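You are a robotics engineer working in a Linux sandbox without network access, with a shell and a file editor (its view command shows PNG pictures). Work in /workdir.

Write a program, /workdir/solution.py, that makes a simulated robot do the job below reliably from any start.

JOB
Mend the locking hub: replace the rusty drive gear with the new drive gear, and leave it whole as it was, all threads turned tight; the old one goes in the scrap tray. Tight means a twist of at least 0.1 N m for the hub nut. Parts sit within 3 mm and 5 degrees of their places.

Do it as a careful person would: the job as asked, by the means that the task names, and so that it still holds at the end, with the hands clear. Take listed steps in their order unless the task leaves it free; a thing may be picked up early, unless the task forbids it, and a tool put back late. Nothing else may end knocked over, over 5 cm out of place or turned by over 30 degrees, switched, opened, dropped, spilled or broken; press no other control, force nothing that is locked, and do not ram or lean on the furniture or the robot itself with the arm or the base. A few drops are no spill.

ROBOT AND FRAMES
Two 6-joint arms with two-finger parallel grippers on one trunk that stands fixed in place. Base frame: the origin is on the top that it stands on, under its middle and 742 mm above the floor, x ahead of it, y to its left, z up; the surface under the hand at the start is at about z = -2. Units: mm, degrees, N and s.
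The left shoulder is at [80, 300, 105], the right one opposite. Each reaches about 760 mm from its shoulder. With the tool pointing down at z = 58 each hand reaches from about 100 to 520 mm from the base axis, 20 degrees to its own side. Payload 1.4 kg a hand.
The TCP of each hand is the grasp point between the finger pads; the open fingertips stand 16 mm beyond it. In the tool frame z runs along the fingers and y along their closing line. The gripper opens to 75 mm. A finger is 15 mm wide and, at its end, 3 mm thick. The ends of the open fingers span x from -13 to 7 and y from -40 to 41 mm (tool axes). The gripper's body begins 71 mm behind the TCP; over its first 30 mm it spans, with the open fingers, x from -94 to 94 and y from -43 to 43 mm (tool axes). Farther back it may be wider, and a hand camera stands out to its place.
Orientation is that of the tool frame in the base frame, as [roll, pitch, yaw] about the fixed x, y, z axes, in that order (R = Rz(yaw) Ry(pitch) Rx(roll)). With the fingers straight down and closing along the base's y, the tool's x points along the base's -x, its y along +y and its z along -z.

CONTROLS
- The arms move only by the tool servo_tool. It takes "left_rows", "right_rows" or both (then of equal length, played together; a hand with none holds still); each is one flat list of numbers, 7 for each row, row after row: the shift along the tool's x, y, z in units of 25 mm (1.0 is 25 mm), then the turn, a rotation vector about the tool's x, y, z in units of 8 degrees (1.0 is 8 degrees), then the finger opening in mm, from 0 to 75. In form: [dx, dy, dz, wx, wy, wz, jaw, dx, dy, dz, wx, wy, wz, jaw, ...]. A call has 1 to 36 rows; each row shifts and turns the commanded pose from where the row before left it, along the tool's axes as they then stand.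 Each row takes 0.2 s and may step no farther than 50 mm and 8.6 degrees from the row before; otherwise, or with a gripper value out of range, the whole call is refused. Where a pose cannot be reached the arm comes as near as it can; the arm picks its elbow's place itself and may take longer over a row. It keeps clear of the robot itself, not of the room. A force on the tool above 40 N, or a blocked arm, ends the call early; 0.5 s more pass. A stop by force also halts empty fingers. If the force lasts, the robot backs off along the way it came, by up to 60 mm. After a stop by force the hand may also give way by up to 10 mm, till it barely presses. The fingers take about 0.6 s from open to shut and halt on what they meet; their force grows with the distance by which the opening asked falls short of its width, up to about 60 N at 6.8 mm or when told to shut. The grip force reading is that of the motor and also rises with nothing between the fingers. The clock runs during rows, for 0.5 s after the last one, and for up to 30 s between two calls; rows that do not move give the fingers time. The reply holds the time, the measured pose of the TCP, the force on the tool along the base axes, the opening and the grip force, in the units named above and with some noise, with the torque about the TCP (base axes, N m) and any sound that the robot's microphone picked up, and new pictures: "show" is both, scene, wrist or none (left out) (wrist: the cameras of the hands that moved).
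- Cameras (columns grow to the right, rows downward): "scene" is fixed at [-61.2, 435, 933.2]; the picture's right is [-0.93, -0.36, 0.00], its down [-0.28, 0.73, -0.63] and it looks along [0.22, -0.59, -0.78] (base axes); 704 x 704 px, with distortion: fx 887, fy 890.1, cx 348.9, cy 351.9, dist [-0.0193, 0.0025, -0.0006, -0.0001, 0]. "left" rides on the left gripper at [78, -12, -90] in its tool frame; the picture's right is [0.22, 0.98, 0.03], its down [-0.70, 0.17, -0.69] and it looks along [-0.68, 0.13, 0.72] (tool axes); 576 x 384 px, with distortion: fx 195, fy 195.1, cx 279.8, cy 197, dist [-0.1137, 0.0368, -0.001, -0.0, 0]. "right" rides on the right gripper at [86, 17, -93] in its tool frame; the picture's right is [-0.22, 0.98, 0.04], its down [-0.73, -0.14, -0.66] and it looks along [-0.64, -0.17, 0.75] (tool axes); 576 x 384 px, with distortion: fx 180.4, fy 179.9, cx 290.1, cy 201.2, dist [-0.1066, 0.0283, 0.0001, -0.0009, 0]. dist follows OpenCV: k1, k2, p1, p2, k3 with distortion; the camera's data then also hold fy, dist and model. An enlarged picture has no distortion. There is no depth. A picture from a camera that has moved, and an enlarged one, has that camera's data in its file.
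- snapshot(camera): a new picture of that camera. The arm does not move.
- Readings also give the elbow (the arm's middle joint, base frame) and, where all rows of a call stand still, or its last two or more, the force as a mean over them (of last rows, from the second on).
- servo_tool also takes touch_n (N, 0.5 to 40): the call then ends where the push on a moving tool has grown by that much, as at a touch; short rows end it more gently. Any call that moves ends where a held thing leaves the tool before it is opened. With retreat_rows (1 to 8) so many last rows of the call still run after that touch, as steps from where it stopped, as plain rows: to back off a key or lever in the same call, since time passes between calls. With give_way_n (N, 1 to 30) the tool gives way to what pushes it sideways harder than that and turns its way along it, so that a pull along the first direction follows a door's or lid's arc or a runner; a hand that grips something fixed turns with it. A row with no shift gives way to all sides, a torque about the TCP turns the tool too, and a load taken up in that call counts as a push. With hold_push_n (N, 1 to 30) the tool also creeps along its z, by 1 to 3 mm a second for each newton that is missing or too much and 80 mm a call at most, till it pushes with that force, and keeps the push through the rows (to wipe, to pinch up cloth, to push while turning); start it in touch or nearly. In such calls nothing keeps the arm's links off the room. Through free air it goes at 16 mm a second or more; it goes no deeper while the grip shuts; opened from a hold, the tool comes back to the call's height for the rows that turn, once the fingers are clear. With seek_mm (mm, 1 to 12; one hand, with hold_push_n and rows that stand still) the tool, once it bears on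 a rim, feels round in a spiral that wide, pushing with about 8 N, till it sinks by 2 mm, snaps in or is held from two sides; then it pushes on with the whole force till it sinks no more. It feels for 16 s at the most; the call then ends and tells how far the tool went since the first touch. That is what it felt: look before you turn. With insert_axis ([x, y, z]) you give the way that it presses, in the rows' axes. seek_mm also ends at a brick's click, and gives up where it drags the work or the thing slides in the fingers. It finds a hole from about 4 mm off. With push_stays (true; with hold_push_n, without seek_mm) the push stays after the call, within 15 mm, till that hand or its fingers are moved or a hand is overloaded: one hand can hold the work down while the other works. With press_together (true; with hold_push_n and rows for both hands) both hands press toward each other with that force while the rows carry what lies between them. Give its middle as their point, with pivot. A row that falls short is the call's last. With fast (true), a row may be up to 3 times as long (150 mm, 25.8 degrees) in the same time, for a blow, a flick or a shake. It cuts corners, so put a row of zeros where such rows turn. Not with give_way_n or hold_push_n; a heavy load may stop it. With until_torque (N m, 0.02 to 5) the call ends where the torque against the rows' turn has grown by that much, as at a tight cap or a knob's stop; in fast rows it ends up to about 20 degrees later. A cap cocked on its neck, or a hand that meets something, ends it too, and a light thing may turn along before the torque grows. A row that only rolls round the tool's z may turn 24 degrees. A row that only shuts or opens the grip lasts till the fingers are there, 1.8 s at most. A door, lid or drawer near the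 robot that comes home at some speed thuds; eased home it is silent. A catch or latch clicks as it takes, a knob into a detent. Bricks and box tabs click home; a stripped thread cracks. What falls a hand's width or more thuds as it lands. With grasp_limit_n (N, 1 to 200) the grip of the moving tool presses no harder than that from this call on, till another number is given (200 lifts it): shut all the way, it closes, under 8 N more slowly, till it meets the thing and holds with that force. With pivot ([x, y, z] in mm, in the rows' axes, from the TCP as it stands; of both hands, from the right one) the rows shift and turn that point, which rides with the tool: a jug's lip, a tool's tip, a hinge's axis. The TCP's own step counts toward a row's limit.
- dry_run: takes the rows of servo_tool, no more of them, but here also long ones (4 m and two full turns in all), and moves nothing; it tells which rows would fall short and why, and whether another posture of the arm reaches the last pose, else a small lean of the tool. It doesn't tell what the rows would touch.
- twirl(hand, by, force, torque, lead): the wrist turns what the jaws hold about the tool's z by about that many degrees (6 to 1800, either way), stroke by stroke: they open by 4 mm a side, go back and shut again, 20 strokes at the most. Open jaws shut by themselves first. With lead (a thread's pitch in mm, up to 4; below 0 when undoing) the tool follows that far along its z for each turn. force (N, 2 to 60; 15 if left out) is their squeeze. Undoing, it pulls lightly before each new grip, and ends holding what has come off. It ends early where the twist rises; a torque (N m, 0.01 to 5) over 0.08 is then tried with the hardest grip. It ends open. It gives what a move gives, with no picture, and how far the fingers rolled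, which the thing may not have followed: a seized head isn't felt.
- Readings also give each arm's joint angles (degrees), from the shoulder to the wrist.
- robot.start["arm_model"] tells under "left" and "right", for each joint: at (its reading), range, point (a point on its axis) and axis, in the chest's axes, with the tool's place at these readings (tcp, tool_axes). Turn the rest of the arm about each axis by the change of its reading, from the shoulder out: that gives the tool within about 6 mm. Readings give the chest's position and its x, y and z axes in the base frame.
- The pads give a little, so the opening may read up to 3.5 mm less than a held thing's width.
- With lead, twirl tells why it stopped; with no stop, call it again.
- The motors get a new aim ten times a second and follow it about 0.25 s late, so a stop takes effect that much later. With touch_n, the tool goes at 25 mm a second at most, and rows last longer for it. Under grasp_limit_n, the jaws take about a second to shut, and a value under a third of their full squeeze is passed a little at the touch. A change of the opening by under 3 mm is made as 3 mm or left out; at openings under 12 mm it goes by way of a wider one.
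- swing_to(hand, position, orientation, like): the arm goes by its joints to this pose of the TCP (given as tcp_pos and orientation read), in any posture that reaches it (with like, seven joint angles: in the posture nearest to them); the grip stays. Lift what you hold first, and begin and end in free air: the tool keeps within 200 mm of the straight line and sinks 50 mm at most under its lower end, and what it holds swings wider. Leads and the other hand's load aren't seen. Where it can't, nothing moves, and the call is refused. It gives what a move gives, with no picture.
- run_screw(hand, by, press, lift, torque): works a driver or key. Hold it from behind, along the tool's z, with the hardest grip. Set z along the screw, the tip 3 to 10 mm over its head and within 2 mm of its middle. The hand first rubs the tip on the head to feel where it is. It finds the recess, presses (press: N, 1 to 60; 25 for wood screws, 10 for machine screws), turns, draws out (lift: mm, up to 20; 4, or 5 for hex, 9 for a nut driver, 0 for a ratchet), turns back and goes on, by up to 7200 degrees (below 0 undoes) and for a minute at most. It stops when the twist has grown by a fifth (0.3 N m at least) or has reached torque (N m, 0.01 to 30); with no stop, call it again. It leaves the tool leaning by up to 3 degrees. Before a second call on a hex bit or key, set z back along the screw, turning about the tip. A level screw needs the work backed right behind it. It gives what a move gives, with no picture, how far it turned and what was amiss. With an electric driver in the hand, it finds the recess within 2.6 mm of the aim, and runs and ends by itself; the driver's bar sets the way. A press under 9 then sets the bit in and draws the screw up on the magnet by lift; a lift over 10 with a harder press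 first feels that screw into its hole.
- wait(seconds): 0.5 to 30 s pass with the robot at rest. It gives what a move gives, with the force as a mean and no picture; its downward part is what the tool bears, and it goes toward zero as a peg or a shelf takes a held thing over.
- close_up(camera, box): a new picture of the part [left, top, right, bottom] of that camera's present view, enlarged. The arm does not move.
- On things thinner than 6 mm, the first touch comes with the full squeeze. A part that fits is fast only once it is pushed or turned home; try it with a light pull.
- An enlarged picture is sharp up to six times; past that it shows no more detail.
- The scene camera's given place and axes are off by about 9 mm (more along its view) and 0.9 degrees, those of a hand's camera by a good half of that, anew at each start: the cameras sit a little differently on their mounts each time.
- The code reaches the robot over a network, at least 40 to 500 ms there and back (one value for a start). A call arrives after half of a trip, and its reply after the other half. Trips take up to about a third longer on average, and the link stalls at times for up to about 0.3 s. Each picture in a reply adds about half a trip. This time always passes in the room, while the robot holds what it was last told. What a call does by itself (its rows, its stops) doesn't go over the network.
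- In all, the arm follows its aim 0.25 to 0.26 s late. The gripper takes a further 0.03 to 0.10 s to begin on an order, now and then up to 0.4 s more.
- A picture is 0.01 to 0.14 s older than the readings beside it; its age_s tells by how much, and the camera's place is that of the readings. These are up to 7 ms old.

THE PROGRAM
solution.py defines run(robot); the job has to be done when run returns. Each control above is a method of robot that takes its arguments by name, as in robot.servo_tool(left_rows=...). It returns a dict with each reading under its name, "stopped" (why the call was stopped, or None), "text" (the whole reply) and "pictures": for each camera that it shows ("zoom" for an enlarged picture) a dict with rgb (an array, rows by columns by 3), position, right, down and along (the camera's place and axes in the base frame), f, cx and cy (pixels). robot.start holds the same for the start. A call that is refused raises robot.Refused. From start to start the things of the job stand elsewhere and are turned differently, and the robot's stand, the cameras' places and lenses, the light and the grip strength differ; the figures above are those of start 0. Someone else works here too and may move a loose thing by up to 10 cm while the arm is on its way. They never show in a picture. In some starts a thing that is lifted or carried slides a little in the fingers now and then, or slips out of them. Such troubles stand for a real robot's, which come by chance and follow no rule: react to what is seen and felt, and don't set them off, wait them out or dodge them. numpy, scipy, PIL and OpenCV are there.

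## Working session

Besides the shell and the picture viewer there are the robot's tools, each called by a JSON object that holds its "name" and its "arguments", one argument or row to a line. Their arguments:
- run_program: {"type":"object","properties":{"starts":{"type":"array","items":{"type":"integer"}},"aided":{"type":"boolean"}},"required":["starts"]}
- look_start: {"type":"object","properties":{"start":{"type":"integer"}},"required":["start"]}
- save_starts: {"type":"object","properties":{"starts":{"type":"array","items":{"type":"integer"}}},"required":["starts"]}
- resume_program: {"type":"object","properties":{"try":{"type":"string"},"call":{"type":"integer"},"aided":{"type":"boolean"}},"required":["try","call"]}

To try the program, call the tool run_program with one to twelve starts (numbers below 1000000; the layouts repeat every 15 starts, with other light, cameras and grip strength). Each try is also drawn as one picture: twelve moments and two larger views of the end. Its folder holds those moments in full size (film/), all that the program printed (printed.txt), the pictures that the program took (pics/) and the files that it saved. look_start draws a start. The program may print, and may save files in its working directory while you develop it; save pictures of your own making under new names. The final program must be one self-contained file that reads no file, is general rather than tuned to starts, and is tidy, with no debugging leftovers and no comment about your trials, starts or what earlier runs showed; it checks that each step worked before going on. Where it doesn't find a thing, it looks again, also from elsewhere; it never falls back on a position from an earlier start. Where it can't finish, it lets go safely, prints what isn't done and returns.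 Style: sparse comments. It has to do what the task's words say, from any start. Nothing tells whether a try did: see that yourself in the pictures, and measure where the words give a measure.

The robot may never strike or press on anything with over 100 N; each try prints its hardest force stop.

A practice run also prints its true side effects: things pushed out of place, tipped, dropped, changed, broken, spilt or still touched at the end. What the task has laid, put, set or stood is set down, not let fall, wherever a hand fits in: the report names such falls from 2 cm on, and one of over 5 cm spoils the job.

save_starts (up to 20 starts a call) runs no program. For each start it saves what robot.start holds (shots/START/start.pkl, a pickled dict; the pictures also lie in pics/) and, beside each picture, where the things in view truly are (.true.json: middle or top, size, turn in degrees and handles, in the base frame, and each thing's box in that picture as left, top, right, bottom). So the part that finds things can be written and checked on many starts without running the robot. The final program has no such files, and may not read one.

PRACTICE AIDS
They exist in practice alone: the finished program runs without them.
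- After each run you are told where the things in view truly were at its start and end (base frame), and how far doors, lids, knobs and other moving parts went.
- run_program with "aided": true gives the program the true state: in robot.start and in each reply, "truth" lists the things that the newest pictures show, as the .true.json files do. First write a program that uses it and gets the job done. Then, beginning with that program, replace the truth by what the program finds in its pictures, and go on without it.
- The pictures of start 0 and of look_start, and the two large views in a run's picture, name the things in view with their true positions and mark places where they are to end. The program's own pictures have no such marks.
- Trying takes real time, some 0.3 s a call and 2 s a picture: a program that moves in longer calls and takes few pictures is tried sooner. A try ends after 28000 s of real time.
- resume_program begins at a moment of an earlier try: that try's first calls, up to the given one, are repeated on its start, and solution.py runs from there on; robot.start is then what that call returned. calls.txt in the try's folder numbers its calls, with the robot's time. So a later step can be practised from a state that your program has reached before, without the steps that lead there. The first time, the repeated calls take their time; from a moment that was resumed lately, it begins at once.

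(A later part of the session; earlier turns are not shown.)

View /workdir/dev/t.png

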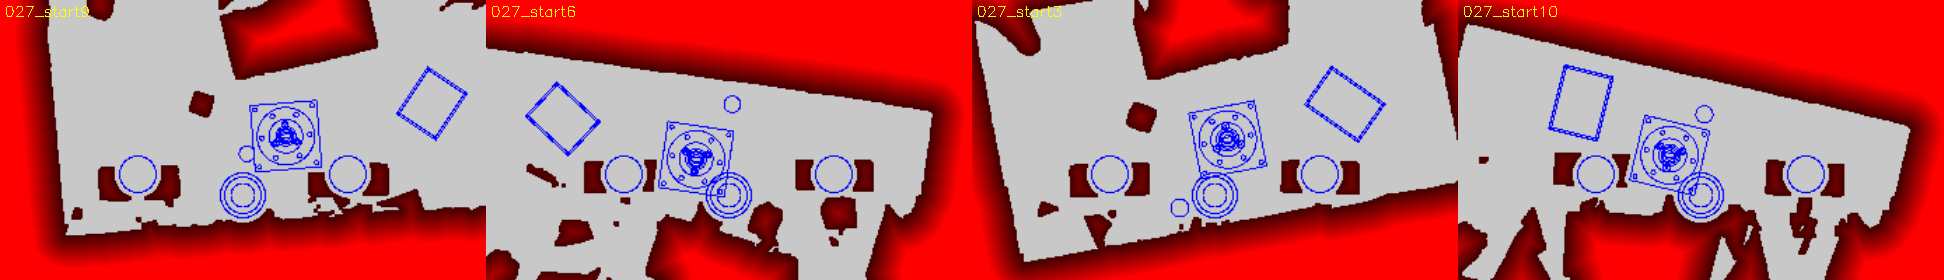

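```bash
cd /workdir/dev; awk '/=== step 11/,/=== step 12/' ../runs/027_start2/log.txt | grep -v '^ \|^behold\|^inspect' | cut -c1-120;  awk '/#619 /,/=== step 12/' ../runs/027_start2/log.txt | cut -c1-150; grep -h cinched ../runs/027*/log.txt
```

```text
=== step 11 begins after call 529 cpu 76
picked nut 12.8 12.95
over seat [ 2.29 -0.2  14.98  0.26  0.07 -0.11] ('T', [238.0, 115.0, 130.0], -137.0, 0)
over seat [-0.38 -2.09 12.96 -0.32 -0.11 -0.19] ('T', [235.0, 115.0, 128.0], -137.0, 1)
over seat [-0.09 -0.72  9.95 -0.38 -0.19 -0.59] ('T', [236.0, 116.0, 125.0], -137.0, 0)
lowered 0.12
seated [-0.21  0.1   0.49 -0.1  -0.21  0.11] ('T', [237.0, 117.0, 116.0], -136.0, 0)
stroke 109.64 4 73.39 -170.25 13.0 ('T', [237.0, 117.0, 116.0], -136.0, 0)
stroke 108.92 4 69.42 -166.32 12.9 ('T', [237.0, 117.0, 115.0], -19.0, 0)
stroke 108.25 4 73.62 -166.32 13.0 ('T', [237.0, 117.0, 114.0], 104.0, 0)
stroke 107.43 4 74.18 -170.11 13.0 ('T', [237.0, 117.0, 113.0], -135.0, 0)
stroke 106.39 4 70.09 -170.01 13.0 ('T', [237.0, 117.0, 112.0], -19.0, 0)
stroke 105.49 4 70.48 -169.71 13.0 ('T', [237.0, 117.0, 111.0], 101.0, 0)
stroke 104.93 4 70.51 -169.63 13.0 ('T', [237.0, 117.0, 110.0], -139.0, 0)
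stroke 103.89 4 70.93 -169.32 12.9 ('T', [237.0, 117.0, 110.0], -18.0, 0)
stroke 103.5 4 21.38 -167.95 12.4 ('T', [237.0, 117.0, 109.0], -128.0, 0)
cinched 0.31 103.5 ('T', [237.0, 117.0, 109.0], -147.0, 0)
=== step 12 begins after call 656 cpu 83
   #619 se l 1 grasp_=200 t=1218 p=240.5,128.6,123.3 o=-178.4,2.6,15.5 F=-1.3,-1.3,0.2 T=0.02,-0.02,-0.01 j=23.1 g=0.4
   #620 se l 20 fast=True t=1223 p=243.2,119.4,125.0 o=177.2,-1.1,-104.4 F=1.3,0.0,0.6 T=0.01,0.03,-0.03 j=23.1 g=0.1
inspect nut left 0.66 [ 1.15  1.   -0.21 -0.02 -0.12  0.25]
   #622 se l 2  t=1225 p=242.1,120.9,125.2 o=177.2,-1.1,-104.1 F=1.0,-1.2,1.4 T=-0.04,0.01,-0.03 j=23.1 g=0.1
   #623 se l 1 grasp_=15 t=1227 p=241.4,121.3,125.1 o=177.1,-1.1,-104.2 F=1.0,0.2,1.0 T=0.06,0.03,-0.02 j=12.9 g=15.9
stroke 103.89 4 70.93 -169.32 12.9 ('T', [237.0, 117.0, 110.0], -18.0, 0)
   #624 se l 36 fast=False until_=0.12 t=1234 p=236.2,122.0,126.8 o=-178.5,-3.2,144.9 F=0.0,-0.5,0.5 T=0.04,0.05,0.04 j=12.9 g=15.9 !! stopped in row 
   #625 se l 1 grasp_=200 t=1235 p=236.4,122.0,126.7 o=-178.6,-3.2,145.0 F=-0.4,1.0,-0.3 T=0.0,-0.02,0.0 j=22.9 g=0.2
   #626 se l 6 fast=True t=1237 p=241.1,120.5,124.9 o=178.7,-2.9,-154.8 F=1.2,-1.0,1.3 T=-0.01,-0.02,-0.02 j=22.9 g=0.1
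inspect nut left 0.57 [-0.72 -0.92 -0.01 -0.1   0.07  1.33]
   #628 se l 2  t=1239 p=240.4,120.8,125.5 o=178.8,-2.9,-153.4 F=0.0,-1.3,-0.2 T=0.04,0.0,-0.03 j=22.9 g=0.1
   #629 se l 1 grasp_=200 t=1241 p=240.5,120.5,125.5 o=178.8,-2.9,-153.3 F=0.5,0.5,0.3 T=0.01,-0.01,-0.01 j=12.4 g=55.3
stroke 103.5 4 21.38 -167.95 12.4 ('T', [237.0, 117.0, 109.0], -128.0, 0)
   #630 se l 1  t=1242 p=240.5,120.4,125.5 o=178.9,-2.9,-153.4 F=-0.6,-0.5,0.3 T=0.07,0.01,-0.01 j=12.4 g=55.0
   #631 se l 2  t=1243 p=240.0,120.0,125.5 o=178.8,-3.1,-154.5 F=-0.9,-0.6,0.0 T=-0.04,0.02,0.11 j=12.4 g=55.2
   #632 se l 2  t=1244 p=239.7,119.8,125.5 o=178.8,-3.2,-155.5 F=-1.7,-0.1,-0.2 T=0.09,0.03,0.13 j=12.4 g=55.1
   #633 se l 2  t=1246 p=239.5,119.7,125.5 o=179.0,-3.3,-156.8 F=-0.4,0.8,-1.0 T=-0.01,-0.02,0.19 j=12.4 g=55.1
   #634 se l 2  t=1247 p=239.4,119.6,125.7 o=179.1,-3.4,-158.1 F=-0.7,-0.2,0.1 T=-0.04,0.12,0.18 j=12.4 g=55.2
   #635 se l 2  t=1248 p=239.3,119.7,125.7 o=179.1,-3.2,-159.1 F=0.0,0.7,-0.1 T=0.21,0.08,0.16 j=12.4 g=55.3
   #636 se l 2  t=1250 p=239.3,119.6,125.7 o=178.9,-3.5,-160.3 F=-2.0,-0.4,-0.4 T=0.03,-0.02,0.16 j=12.4 g=54.5
   #637 se l 2  t=1251 p=239.3,119.6,125.8 o=179.0,-3.5,-161.4 F=-1.2,0.9,-0.7 T=0.03,0.05,0.17 j=12.4 g=54.6
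   #638 se l 2  t=1252 p=239.2,119.6,125.8 o=179.0,-3.5,-162.6 F=0.4,1.1,1.1 T=-0.01,0.11,0.15 j=12.4 g=54.6
   #639 se l 2  t=1254 p=239.1,119.5,125.8 o=179.1,-3.5,-163.7 F=-1.7,0.0,-0.4 T=0.18,-0.09,0.27 j=12.4 g=54.9
   #640 se l 2  t=1255 p=239.1,119.6,125.8 o=179.1,-3.5,-164.6 F=-2.1,-0.1,-0.4 T=-0.04,-0.04,0.23 j=12.4 g=54.5
   #641 se l 2  t=1256 p=239.1,119.6,125.8 o=179.2,-3.5,-165.5 F=-1.2,0.0,-0.4 T=0.1,-0.1,0.2 j=12.4 g=54.7
   #642 se l 2  t=1258 p=239.0,119.6,125.8 o=179.3,-3.5,-166.3 F=-1.1,0.1,0.4 T=0.12,0.0,0.22 j=12.4 g=54.8
   #643 se l 2  t=1259 p=238.9,119.6,125.8 o=179.3,-3.4,-167.2 F=-1.3,-0.8,1.2 T=0.14,-0.05,0.23 j=12.4 g=55.1
   #644 se l 2  t=1260 p=238.9,119.6,125.8 o=179.4,-3.4,-168.0 F=-1.3,0.0,0.2 T=0.04,-0.02,0.21 j=12.4 g=54.8
   #645 se l 2  t=1261 p=238.7,119.7,125.8 o=179.6,-3.4,-168.9 F=-0.8,0.9,0.9 T=0.15,-0.06,0.27 j=12.4 g=55.0
   #646 se l 2  t=1263 p=238.7,119.6,125.8 o=179.7,-3.4,-169.7 F=-1.6,-0.4,0.7 T=0.14,-0.03,0.22 j=12.4 g=54.8
   #647 se l 2  t=1264 p=238.7,119.6,125.9 o=179.7,-3.4,-170.7 F=-0.5,-1.3,-0.3 T=0.18,-0.05,0.27 j=12.4 g=54.3
   #648 se l 2  t=1265 p=238.7,119.6,125.9 o=179.8,-3.4,-171.1 F=-0.3,0.4,-0.7 T=0.21,-0.06,0.2 j=12.4 g=54.6
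   #649 se l 2  t=1267 p=238.6,119.7,125.9 o=179.8,-3.3,-172.1 F=-2.1,-0.7,-0.4 T=0.21,-0.09,0.29 j=12.4 g=54.9
   #650 se l 2  t=1268 p=238.7,119.6,125.9 o=179.5,-3.7,-172.9 F=-1.0,0.4,-0.5 T=0.08,0.01,0.27 j=12.4 g=54.7
   #651 se l 2  t=1269 p=238.8,119.6,125.9 o=179.6,-3.7,-173.4 F=-0.7,-0.6,0.7 T=0.18,-0.07,0.25 j=12.4 g=54.8
   #652 se l 2  t=1271 p=238.7,119.7,125.9 o=179.5,-3.6,-174.2 F=-0.4,0.7,0.3 T=-0.04,-0.01,0.26 j=12.4 g=54.7
   #653 se l 2  t=1272 p=238.6,119.7,125.9 o=179.6,-3.7,-174.9 F=-0.9,0.6,0.4 T=0.04,-0.08,0.31 j=12.4 g=55.0
cinched 0.31 103.5 ('T', [237.0, 117.0, 109.0], -147.0, 0)
   #654 se l 1  t=1273 p=238.5,119.6,125.9 o=179.5,-3.7,-174.6 F=0.8,0.5,0.9 T=-0.1,0.05,0.11 j=12.4 g=54.9
   #655 se l 1 grasp_=200 t=1274 p=238.6,119.6,125.9 o=179.5,-3.7,-174.5 F=0.0,-0.1,0.0 T=0.01,0.02,-0.02 j=23.6 g=0.0
   #656 se l 4  t=1276 p=238.6,120.2,146.9 o=179.5,-3.7,-174.5 F=-0.7,0.1,-1.6 T=0.01,0.01,-0.02 j=23.6 g=0.0
=== step 12 begins after call 656 cpu 83
cinched 0.32 103.8 ('T', [72.0, 95.0, 107.0], 50.0, 0)
cinched 0.32 103.01 ('T', [122.0, 52.0, 107.0], 92.0, 0)
cinched 0.31 104.04 ('T', [135.0, 116.0, 107.0], 36.0, 0)
cinched 0.31 103.5 ('T', [237.0, 117.0, 109.0], -147.0, 0)
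cinched 0.35 103.55 ('T', [182.0, 154.0, 109.0], -83.0, 0)
cinched 0.33 103.79 ('T', [177.0, 88.0, 109.0], 146.0, 0)
cinched 0.31 103.81 ('T', [204.0, -31.0, 115.0], -123.0, 0)
cinched 0.31 103.77 ('T', [139.0, -7.0, 115.0], -30.0, 0)
cinched 0.33 104.34 ('T', [151.0, -75.0, 115.0], -53.0, 0)
cinched 0.31 104.27 ('T', [151.0, -75.0, 115.0], -54.0, 0)
cinched 0.32 104.37 ('T', [151.0, -75.0, 115.0], -54.0, 0)
cinched 0.34 104.26 ('T', [151.0, -75.0, 115.0], -55.0, 0)
cinched 0.34 104.47 ('T', [151.0, -75.0, 115.0], -55.0, 0)
cinched 0.35 104.34 ('T', [151.0, -75.0, 115.0], -56.0, 0)
cinched 0.31 104.21 ('T', [151.0, -75.0, 115.0], -56.0, 0)
cinched 0.31 104.22 ('T', [151.0, -75.0, 115.0], -57.0, 0)
cinched 0.33 104.4 ('T', [151.0, -75.0, 115.0], -57.0, 0)
cinched 0.34 104.4 ('T', [151.0, -75.0, 115.0], -57.0, 0)
cinched 0.33 104.27 ('T', [151.0, -75.0, 115.0], -57.0, 0)
cinched 0.31 104.23 ('T', [151.0, -75.0, 115.0], -58.0, 0)
cinched 0.31 104.37 ('T', [151.0, -75.0, 115.0], -58.0, 0)
cinched 0.34 104.25 ('T', [151.0, -75.0, 115.0], -58.0, 0)
cinched 0.36 104.34 ('T', [151.0, -75.0, 115.0], -58.0, 0)
cinched 0.32 104.17 ('T', [151.0, -75.0, 115.0], -58.0, 0)
cinched 0.29 103.2 ('T', [220.0, -65.0, 110.0], -178.0, 0)
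cinched 0.31 103.89 ('T', [220.0, -65.0, 110.0], 179.0, 0)
cinched 0.39 103.24 ('T', [163.0, -32.0, 110.0], -152.0, 0)
cinched 0.35 103.41 ('T', [163.0, -98.0, 110.0], -155.0, 0)
```

```bash
cd /workdir/dev; wc -l src/*; cat mk; cat devrun.py; cat devlog.py; cat sm.py; cat ed.py
```

```text
  371 src/a_vision.py
  175 src/b_models.py
  228 src/c_arm.py
  159 src/d_bench.py
  209 src/e_eyes.py
  421 src/f_job.py
 1563 total
#!/bin/bash
# mk FROM UPTO extra...
cd /workdir/dev; (cat src/*.py devlog.py; echo "FROM=$1; UPTO=$2"; cat devrun.py "${@:3}") > ../solution.py; python3 -m py_compile ../solution.py; rm -rf ../__pycache__; date
def run(robot):
    global SPY
    SPY=Spy(robot); first=0
    if FROM: job=restore(f'{FROM[0]}/state{FROM[1]}.pkl'); first=FROM[1]
    else: job=Job(SPY)
    try:
        for i,(what,f) in enumerate(job.steps()):
            if i<first: continue
            checkpoint(job,i)
            if i>=UPTO: break
            job.attempt(f,3)
        else: checkpoint(job,i+1)
        if 'extra' in globals(): extra(job)
    except Exception:
        log(traceback.format_exc()); print(what,traceback.format_exc()[-200:])
import os, pickle, sys, time, traceback
np.set_printoptions(precision=2, suppress=True, linewidth=200, legacy='1.25')
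_LOG = open('log.txt', 'w', buffering=1)
def log(*a): print(*[round(float(x),2) if isinstance(x,(float,np.floating)) else x for x in a], file=_LOG)
class Spy:
    def __init__(s, robot):
        s.r = robot; s.start = robot.start; s.Refused = robot.Refused; s.n = 0; s.last = robot.start; s.truth = robot.start.get('truth')
    def __getattr__(s, name):
        def call(**k):
            o = getattr(s.r, name)(**k); s.n += 1
            s.truth = o.get('truth', s.truth)
            if 'time_s' in o and 'left_tcp_pos' in o:
                s.last = o
                h = k.get('hand') or ('left' if 'left_rows' in k else 'right')
                extra = [l for l in o['text'].split('\n') if not l.startswith(('time_s', 'left_', 'right_', 'chest')) and 'joints allow' not in l and 'stops so far' not in l]
                opts = ' '.join(f'{a[:6]}={b}' for a, b in k.items() if not a.endswith('rows'))
                f = lambda v: ','.join(str(x) for x in v)
                log(f"   #{s.n} {name[:2]} {h[0]} {len(k.get(h+'_rows',[]))//7} {opts} t={o['time_s']:.0f} p={f(o[h+'_tcp_pos'])} o={f(o[h+'_orientation'])} F={f(o[h+'_contact_force'])} T={f(o[h+'_torque'])} j={o[h+'_opening']} g={o[h+'_grasp_force']}", *(['!!', o['stopped'] or '', *extra] if extra or o['stopped'] else []))
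            return o
        return call
def truth_of(name, hub, near=None):
    name = {'new gear': 'new drive', 'rusty gear': 'rusty', 'cap': 'hub cap'}.get(name, name)
    T = [t for t in SPY.truth or [] if name in t['name'] and 'centre' in t]
    if not T: return ''
    t = min(T, key=lambda t: norm(np.array(t['centre']) - (near if near is not None else hub.at + (0, 0, 200))))
    return 'T', t['centre'], t['yaw'], t['tilt']
_K = [0]
os.makedirs('keep', exist_ok=True)
def keep(tag, arm, v, skip=False, **k):
    if skip: return
    d = dict(tag=tag, call=SPY.n, jpg=cv2.imencode('.jpg', v.rgb, [1, 96, cv2.IMWRITE_JPEG_SAMPLING_FACTOR, cv2.IMWRITE_JPEG_SAMPLING_FACTOR_444])[1], f=v.f, c=v.c, dist=v.dist, open=cv2.imencode('.png', v.open)[1], camera=v.pose, pose=arm.pose if arm else None, jaw=arm.opening if arm else 0, truth=SPY.truth, **k)
    pickle.dump(d, open(f'keep/{_K[0]:03d}.pkl', 'wb')); _K[0] += 1
class _P(pickle.Pickler):
    def persistent_id(s, o):
        if isinstance(o, Spy): return 'SPY'
        if isinstance(o, (Kind, type)) or callable(o):
            for n, g in globals().items():
                if g is o and (isinstance(o, Kind) or n in ('Kind','Fit') or getattr(o, '__module__', '') == __name__): return n
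class _U(pickle.Unpickler):
    def persistent_load(s, n): return globals()[n]
def checkpoint(job, i):
    _P(open(f'state{i}.pkl', 'wb')).dump((SPY.n, job)); log('=== step', i, 'begins after call', SPY.n, 'cpu', round(time.process_time()))
def restore(path):
    SPY.n, job = _U(open('/workdir/runs/' + path, 'rb')).load(); return job
import sys,glob,re
for d in sorted(glob.glob('/workdir/runs/'+sys.argv[1]+'*')):
    t=0;n=0;out=[];last=None;cnt={}
    for l in open(d+'/log.txt'):
        m=re.match(r'   #(\d+) .* t=(\d+)',l)
        if m:
            n,t=m.groups()
            if '!!' in l:
                x=l.split('!!')[1].strip(); x=re.sub(r'stopped in row \d+ \(\w+ hand\): ','',x)
                h=re.findall(r'heard: \w+',x); x=re.sub(r'[\d.]+','',x)[:28]+' '.join(h)
                if x!=last: out.append(f'[#{n} {x}]')
                last=x
        elif l.startswith('==='): out.append(f'S{l.split()[2]}@{t}'); last=None
        elif l.startswith('TROUBLE'): out.append(f'<#{n} {l[8:60].strip()}>')
    print(d.split('/')[-1],' '.join(out))
import glob
def sub(a,b,n=1):
    hits=[p for p in sorted(glob.glob('/workdir/dev/src/*.py')) if a in open(p).read()]
    assert len(hits)==1,(len(hits),a[:70])
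    s=open(hits[0]).read(); assert n==0 or s.count(a)==n,(s.count(a),a[:70]); open(hits[0],'w').write(s.replace(a,b))
def span(a,b,new):
    hits=[p for p in sorted(glob.glob('/workdir/dev/src/*.py')) if a in open(p).read()]
    assert len(hits)==1,(len(hits),a[:70])
    s=open(hits[0]).read(); i=s.index(a); j=s.index(b,i+1) if b else len(s); open(hits[0],'w').write(s[:i]+new+s[j:])
```

```bash
cd /workdir/dev; cat src/f_job.py
```

```text
# ---------------------------------------------------------------- the job

class Job(Surveyor):
    NUT_JAW, TIGHT = 23., .3

    def steps(self):
        return [("finding the things", self.take_stock),
                ("bringing the new gear within reach", lambda: self.bring(self.new, self.arm)),
                *((f"undoing nut {i + 1}", lambda i=i: self.remove(self.nuts[i])) for i in range(3)),
                ("taking the cap off", lambda: self.remove(self.cap)),
                ("taking the spring out", lambda: self.remove(self.spring)),
                ("putting the rusty gear in the scrap tray", self.discard),
                ("fitting the new gear", lambda: self.install(self.new)),
                ("putting the spring back", lambda: self.install(self.spring)),
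                ("putting the cap back", lambda: self.install(self.cap)),
                *((f"tightening nut {i + 1}", lambda i=i: self.fasten(self.nuts[i])) for i in range(3)),
                ("taking the hands clear", lambda: self.make_way(None))]

    def take_stock(self):
        views = self.survey()
        part = lambda kind, *where: Thing(kind, self.hub.spot(*where), self.hub.size, self.hub.spot(*where))
        self.new, self.old = part(NEW_GEAR, GEAR_SEAT), part(OLD_GEAR, GEAR_SEAT)
        self.washer, self.spring, self.cap = part(WASHER, BODY_TOP), part(SPRING, SPRING_SEAT), part(CAP, BODY_TOP)
        self.nuts = [part(NUT, THREAD_TOP, STUD_CIRCLE, a) for a in STUD_ANGLES]
        for nut in self.nuts:
            nut.pose = raised(nut.seat, nut.size * (CAP_TOP + 1 - THREAD_TOP))
        self.bench.things += [self.old, self.spring, self.cap, *self.nuts]
        self.find_tray(views)
        self.search(self.new, views)
        self.bench.things.append(self.new)
        self.bench.chart(self.bench.bare | (norm(CELLS - self.new.at[:2], axis=2) < 45))
        keep("map", None, views[0], room=self.bench.room, solids=self.bench.solids())

    # ---- picking up and putting down

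    def on_hub(self, thing):
        return norm(thing.at[:2] - thing.seat[:2, 3]) < 4 and all(arm.load is not thing for arm in self.arms)

    def rise(self, pose):
        """How far a thing has to be lifted from this pose before it may go sideways."""
        if norm(pose[:2, 3] - self.hub.at[:2]) < 60:
            return self.hub.spot(STUD_TOP + 6)[2, 3] - pose[2, 3]
        return 42.

    def best_grasp(self, arm, thing, seating=False):
        """The best way to take a thing, if need be one that also suits its seat: (worth, grasp, width)."""
        bench, options = self.bench, []
        for grasp, width, worth in thing.grasps():
            worth += bench.ease(arm, (thing.pose @ grasp)[None], width + 14, self.rise(thing.pose), [thing])[0]
            if seating and worth > -np.inf:
                worth += bench.ease(arm, thing.seats() @ grasp, width + 12, self.rise(thing.seat), [thing, *self.above(thing)]).max()
            options.append((worth, grasp, width))
        return max(options, key=lambda option: option[0])

    def above(self, thing):
        stack = [self.new, self.old, self.spring, self.cap, *self.nuts]
        return stack[stack.index(thing) + 1:]

    def pick(self, arm, thing, seating=False):
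        self.make_way(arm)
        for _ in range(5):
            (worth, grasp, width), before = self.best_grasp(arm, thing, seating), thing.pose
            if worth == -np.inf:
                raise Stuck(f"the hand can't get at the {thing.name}")
            arm.jaw = width + 14
            self.bench.travel(arm, raised(before @ grasp, self.rise(before)))
            if self.on_hub(thing):
                self.sight(arm)
            if not self.inspect(arm, thing, before, 3 if self.on_hub(thing) else 14):
                self.search(thing)
            elif norm(thing.at - before[:3, 3]) < 15 and abs(gap(before, thing.pose)[5]) < 12:
                break
        else:
            raise Stuck(f"the {thing.name} isn't where it seems to be")
        upright = lambda: frame(thing.at, (0, 0, thing.yaw))
        arm.settle(raised(upright() @ grasp, thing.height - thing.kind.high + 4), 1)
        self.inspect(arm, thing, thing.pose, 4, 5)
        goal = upright() @ grasp
        arm.settle(goal, 1)
        arm.grip(0, thing.kind.force)
        log("picked", thing.name, arm.opening, width)
        if abs(arm.opening - width) > 3:
            arm.grip(width + 14)
            raise Stuck(f"the fingers missed the {thing.name}")
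        self.lift(arm, thing, goal)

    def lift(self, arm, thing, tool):
        on_shaft = thing.kind.edges is gear_edges and self.on_hub(thing)
        arm.load, arm.hold, arm.width = thing, inv(tool) @ thing.pose, arm.opening
        rise = self.rise(thing.pose)
        if on_shaft:
            self.shed_washer(arm, tool @ arm.hold)
        arm.move(raised(tool, rise), pace=6)
        arm.settle(raised(tool, rise), 3)
        self.check_hold(arm)

    def shed_washer(self, arm, seat):
        """Keeps a lifted gear on the shaft until the washer, which may cling to it, is seen on its seat."""
        washer = self.washer
        for height in (15, 28):
            arm.move(raised(seat @ inv(arm.hold), height), pace=8)
            for count in range(1, 50):
                if self.inspect(arm, washer, washer.seat, 1, doubt=(.5, .5, .5, .3, .3, .1), sure=.5):
                    break
                if count % 15 == 0:
                    self.sink(arm, seat)
                self.wriggle(arm, raised(seat, height), 2.5)
            else:
                raise Stuck("the washer clings to the gear")

    def wriggle(self, arm, pose, width):
        """Circles and twists the held thing about a pose."""
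        twist, tool = 100 / max(arm.load.radius, 20), inv(arm.hold)
        arm.press(*(pose @ frame([*polar(width * swell, 45 * i), 0], (0, 0, twist * swell * np.sin(i / 2))) @ tool
                    for i, swell in enumerate(np.sin(np.linspace(0, np.pi, 34)))), pace=6)

    def check_hold(self, arm):
        thing = arm.load
        if not any(self.inspect(arm, thing, arm.pose @ arm.hold, *doubt) for doubt in
                   ((3, 25 if thing is self.new else 5, (1, 1, 1.5, 1.5, 1.5, 2), .33), (10, 25, (2, 2, 5, 8, 8, 4), .27))):
            raise Stuck(f"the {thing.name} isn't seen in the fingers")
        arm.hold = inv(arm.pose) @ thing.pose

    def lower(self, arm, goal, beyond):
        """Goes down to goal and on until something bears the hand; returns how far above goal that is."""
        aim = height = arm.pose[2, 3] - goal[2, 3]
        while height - aim < 5.5 and height > -beyond:
            aim -= 4.5
            arm.press(raised(goal, aim))
            height = arm.pose[2, 3] - goal[2, 3]
        log("lowered", height)
        return height

    def set_down(self, arm, pose):
        """Stands the held thing at a pose that the hand is over."""
        thing, goal = arm.load, pose @ inv(arm.hold)
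        arm.move(raised(goal, 8), pace=10)
        height = self.lower(arm, goal, 10)
        arm.relax()
        if abs(height) > 8:
            self.bench.chart(self.bench.bare & (norm(CELLS - pose[:2, 3], axis=2) > thing.radius + 10))
            raise Stuck(f"the {thing.name} found no level ground")
        arm.let_go()
        arm.move(raised(arm.pose, 42), pace=10)
        self.inspect(arm, thing, thing.pose, 6, 15)

    def placings(self, arm, spots, z, receiver=None):
        """Level poses of the held thing at these spots, and how well the hands fit at each."""
        thing, tool = arm.load, inv(arm.hold)
        poses = np.array([frame([*spot, z], (0, 0, bearing(spot - arm.base) + turn - heading(tool)))
                          for spot in spots for turn in (-80, -40, 0, 40, 80)])
        worth = self.bench.ease(arm, poses @ tool, arm.opening + 16, 42)
        if receiver:
            worth += np.max([self.bench.ease(receiver, poses @ grasp, width + 14, 50) for grasp, width, _ in thing.grasps()[::3]], 0)
        return poses, worth

    def free_spot(self, arm, receiver):
        bench, thing, spots = self.bench, arm.load, CELLS[::3, ::3].reshape(-1, 2)
        room = np.minimum(bench.room_at(spots), beside(spots, bench.solids()).min(1)) - thing.radius
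        reach = np.max([abs(norm(spots - user.base, axis=1) - 250) for user in (arm, receiver or arm)], 0)
        merit = np.minimum(room, 14 if receiver else 45) - .1 * reach - .03 * norm(spots - self.hub.at[:2], axis=1)
        chosen = [i for i in np.argsort(-merit) if room[i] > (7 if receiver else 12) and reach[i] < 195][:60]
        if chosen:
            poses, worth = self.placings(arm, spots[chosen], bench.level, receiver)
            if worth.max() > -np.inf:
                return poses[np.argmax(worth + np.repeat(merit[chosen], 5))]
        raise Stuck(f"there is no room to put the {thing.name} down")

    def park(self, arm, receiver=None):
        """Puts the held thing on the bare table, where the receiver can take it if there is one."""
        bench, thing = self.bench, arm.load
        for _ in range(4):
            pose = self.free_spot(arm, receiver)
            bench.travel(arm, raised(pose @ inv(arm.hold), 42))
            view = arm.look()
            view.cover(apply(inv(arm.mount) @ arm.hold, thing.hull(3)))
            taken = cv2.morphologyEx((bench.votes(view) < 0).astype(np.uint8), cv2.MORPH_OPEN, np.ones((7, 7))) > 0
            taken &= norm(CELLS - pose[:2, 3], axis=2) < thing.radius + 8
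            log("park", thing.name, pose[:2, 3], taken.sum())
            keep("park", arm, view, spot=pose)
            if taken.sum() < 6:
                break
            bench.chart(bench.bare & ~taken)
        self.set_down(arm, pose)

    def bring(self, thing, arm):
        """Moves a thing to another place on the table if this hand can't take it where it is."""
        carrier = next((other for other in self.arms if other.load), None)
        if carrier is arm or not carrier and self.best_grasp(arm, thing, thing is not self.old)[0] > -np.inf:
            return
        if not carrier:
            carrier = max(self.arms, key=lambda other: self.best_grasp(other, thing)[0])
            self.pick(carrier, thing)
        self.park(carrier, arm)
        self.make_way(arm)

    # ---- taking the hub apart

    def remove(self, thing):
        arm = self.arm
        if thing.kind is NUT and self.on_hub(thing):
            self.unscrew(thing)
        elif arm.load is not thing:
            self.pick(arm, thing)
        self.park(arm)

    def tray_spot(self, arm):
        gear, floor = self.old, self.tray.solids()[:1]
        spots = CELLS[::3, ::3].reshape(-1, 2)
        room = -beside(spots, floor)[:, 0] - gear.radius
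        poses, worth = self.placings(arm, spots[room > 12], floor[0, 5])
        worth += np.repeat(np.minimum(room[room > 12], 30), 5)
        return poses[np.argmax(worth)] if worth.max() > -np.inf else None

    def discard(self):
        gear = self.old
        arm = next((arm for arm in self.arms if arm.load), self.arm)
        if not arm.load:
            self.pick(arm, gear)
        if self.tray_spot(arm) is None:
            arm = next(other for other in self.arms if other is not arm)
            self.bring(gear, arm)
            self.pick(arm, gear)
        for _ in range(4):
            pose, before = self.tray_spot(arm), self.tray.at
            if pose is None:
                raise Stuck("the scrap tray is out of reach")
            for q in self.bench.vantages(arm, before)[:1]:
                self.bench.go(arm, q)
            view = arm.look()
            view.cover(apply(inv(arm.mount) @ arm.hold, gear.hull(3)))
            keep("tray", arm, view)
            self.find_tray([view])
            if norm(self.tray.at - before) < 12:
                break
        pose = self.tray_spot(arm)
        self.bench.travel(arm, raised(pose @ inv(arm.hold), 42))
        self.set_down(arm, pose)

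    # ---- putting it together

    def seat_for(self, arm):
        """Of the held thing's equal ways to sit, the one that suits the hand best."""
        thing = arm.load
        worth = self.bench.ease(arm, thing.seats() @ inv(arm.hold), arm.opening + 10, self.rise(thing.seat))
        if worth.max() == -np.inf:
            self.back_off()
            self.park(arm)
            raise Stuck(f"the {thing.name} sat askew in the fingers")
        return thing.seats()[np.argmax(worth)]

    def install(self, thing):
        arm = self.arm
        self.bring(thing, arm)
        if arm.load is not thing:
            self.pick(arm, thing, seating=True)
        rise = self.rise(thing.seat)
        self.bench.travel(arm, raised(self.seat_for(arm) @ inv(arm.hold), rise))
        entry = self.hub.spot(thing.kind.entry)[2, 3] - thing.seat[2, 3]
        for above in (5, 2.5, 1.5):
            self.sight(arm)
            self.check_hold(arm)
            seat = self.seat_for(arm)
            log("over seat", gap(seat, thing.pose), truth_of(thing.name, self.hub))
            arm.settle(raised(seat @ inv(arm.hold), entry + above), .5)
        if not self.sink(arm, seat):
            raise Stuck(f"the {thing.name} doesn't go home")
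        arm.let_go(10)
        arm.move(raised(arm.pose, min(rise, 25)), pace=8)
        self.sight(arm)
        self.inspect(arm, thing, seat, 2, 5)
        log("seated", gap(seat, thing.pose), truth_of(thing.name, self.hub))
        arm.move(raised(seat @ inv(arm.hold), rise), pace=12)

    def sink(self, arm, seat):
        """Lowers the held thing onto its seat, wriggling it wherever it sticks."""
        for force, width in ((4, 2), (5, 3.5), (10, 2), (20, 2), (0, 0)):
            height = self.lower(arm, seat @ inv(arm.hold), 4)
            if height < 1.5 or not force:
                break
            self.wriggle(arm, raised(seat, height - force), width)
        arm.relax()
        return abs(height) < 2.5

    # ---- nuts

    def on_nut(self, nut, yaw, high):
        return hand(nut.at + (0, 0, TIP + high), yaw)

    def plan_stroke(self, nut, way):
        """How high to take a nut, at which heading, and to which heading it can be turned."""
        arm, strokes = self.arm, []
        out = bearing(nut.at[:2] - arm.base)
        turns = way * np.arange(-180, 181, 4)
        yaws = out + wrap(nut.yaw - out, 60) + turns
        for high in (4, 5, 6, 7):
            q, fine = arm.joints_for([self.on_nut(nut, yaw, high) for yaw in yaws], spare=4)
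            shut, wide = (self.bench.clearance(arm, q, jaw, [nut]) for jaw in (15 * nut.size, self.NUT_JAW))
            for i in np.flatnonzero(fine & (wide > 2) & (turns % 60 == 0)):
                run = np.cumprod((fine & (shut > 2.6))[i:]) * (wide[i:] > 2)
                last = i + np.flatnonzero(np.r_[1, run[1:]])[-1]
                strokes.append((min(last - i, 50) - 3 * high, high, yaws[i], yaws[last]))
        if not strokes or max(strokes)[2] == max(strokes)[3]:
            raise Stuck("there is no room to turn a nut")
        return max(strokes)[1:]

    def swivel(self, nut, yaw, high, hop=0., turn=8., **options):
        """Turns the hand about a nut to this heading and height, by way of a hop."""
        arm = self.arm
        out = bearing(nut.at[:2] - arm.base)
        start, low = out + wrap(heading(arm.pose) - out), arm.pose[2, 3] - nut.at[2] - TIP
        shares = np.linspace(0, 1, int(max(abs(yaw - start) / turn, abs(high - low) / 4)) + 2)[1:]
        heights = low + shares * (high - low) + hop * np.minimum(1, 4 * np.minimum(shares, 1 - shares))
        poses = [self.on_nut(nut, start + t * (yaw - start), z) for t, z in zip(shares, heights)]
        return arm.follow(arm.joints_for(poses)[0], fast=turn > 8.4, **options)

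    def gauge(self, nut, doubt=.7):
        """Notes the height and turn of a nut on its stud and returns that height in the hub's measure."""
        if not self.inspect(self.arm, nut, nut.pose, 1, 30, (.4, .4, doubt, .3, .3, 4)):
            raise Stuck("a nut isn't on its stud")
        nut.pose = frame([*nut.seat[:2, 3], nut.at[2]], (0, 0, nut.yaw))
        return (nut.at[2] - self.hub.at[2]) / nut.size

    def reach_nut(self, nut, way):
        arm = self.arm
        arm.jaw = self.NUT_JAW
        self.bench.travel(arm, self.on_nut(nut, self.plan_stroke(nut, way)[1], self.rise(nut.pose) + 4))
        self.sight(arm)
        return self.gauge(nut, 1.5)

    def take_nut(self, nut, way, force):
        """Grips a nut by its flats at the start of a stroke; returns the fingers' height and the stroke's ends."""
        arm = self.arm
        high, start, end = self.plan_stroke(nut, way)
        self.swivel(nut, start, high, hop=5, turn=13)
        height = self.gauge(nut)
        start += wrap(nut.yaw - start, 60)
        if not arm.joints_for(self.on_nut(nut, start, high), spare=.5)[1]:
            start += 60 * way
        arm.settle(self.on_nut(nut, start, high), 1.3)
        arm.grip(0, force)
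        log("stroke", height, high, start, end, arm.opening, truth_of("nut", self.hub, nut.at))
        return height, high, start, end

    def unscrew(self, nut):
        arm = self.arm
        self.reach_nut(nut, 1)
        for _ in range(60):
            height, high, start, end = self.take_nut(nut, 1, NUT.force)
            nut.pose = frame(nut.at + (0, 0, nut.size * PITCH * (end - start) / 360), (0, 0, end))
            self.swivel(nut, end, high + 5, turn=10)
            here = self.on_nut(nut, end, high)
            if arm.pose[2, 3] > here[2, 3] + 2.5:
                arm.press(raised(here, 9))
                if arm.pose[2, 3] > here[2, 3] + 6:
                    nut.seat = raised(nut.pose, -.3)
                    return self.lift(arm, nut, here)
                arm.relax()
            arm.grip(self.NUT_JAW)
        raise Stuck("a nut doesn't come off")

    def fasten(self, nut):
        arm = self.arm
        if not self.on_hub(nut):
            self.install(nut)
        self.reach_nut(nut, -1)
        for _ in range(60):
            height, high, start, end = self.take_nut(nut, -1, 15)
            climb = PITCH * (end - start) / 360
            push = 3 if height > THREAD_TOP - 1 else 0
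            near = height + climb < CAP_TOP + 1
            stopped = self.swivel(nut, end, high + climb * nut.size - push, turn=4 if near else 10, until_torque=.12)
            turned = (heading(arm.pose) - start - 30) % -360 + 30
            nut.pose = frame(nut.at + (0, 0, nut.size * PITCH * turned / 360), (0, 0, start + turned))
            arm.grip(self.NUT_JAW)
            if stopped and self.cinch(nut):
                return arm.move(raised(arm.pose, self.rise(nut.pose)), pace=8)
        raise Stuck("a nut doesn't run down")

    def cinch(self, nut):
        """Turns a nut on in small steps; tells whether it bore the full twist down on the cap."""
        arm = self.arm
        height, high, start, end = self.take_nut(nut, -1, 200)
        arm.relax()
        aim = heading(arm.pose)
        for _ in range(30):
            aim -= np.clip((self.TIGHT + .1 - arm.torque[2]) / .19, .5, 2)
            arm.press(self.on_nut(nut, aim, high))
            if arm.torque[2] > self.TIGHT:
                break
        twist = arm.torque[2]
        log("cinched", twist, height, truth_of("nut", self.hub, nut.at))
        nut.pose = frame(nut.at, (0, 0, heading(arm.pose)))
        arm.relax()
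        arm.grip(self.NUT_JAW)
        return twist > self.TIGHT and height < CAP_TOP + 1.2

    # ---- the whole

    def back_off(self):
        """Lifts each hand straight up and out of whatever it was doing."""
        top = self.hub.spot(STUD_TOP + 10)[2, 3] if self.hub else 130
        for arm in self.arms:
            foot = arm.load.at[2] if arm.load else arm.pose[2, 3] - TIP
            if foot < top:
                if not arm.load:
                    arm.grip(max(arm.jaw, arm.opening + 8))
                poses = [raised(arm.pose, dz) for dz in np.arange(0, top - foot, 4)]
                arm.move(poses[max(0, np.cumprod(arm.joints_for(poses)[1]).sum() - 1)], pace=8)

    def attempt(self, action, tries=4):
        for left in reversed(range(tries)):
            try:
                return action()
            except Stuck as trouble:
                log("TROUBLE", trouble, traceback.format_exc().count("\n"), [f.name for f in traceback.extract_tb(trouble.__traceback__)][2:])
                if not left:
                    raise
                self.back_off()
```

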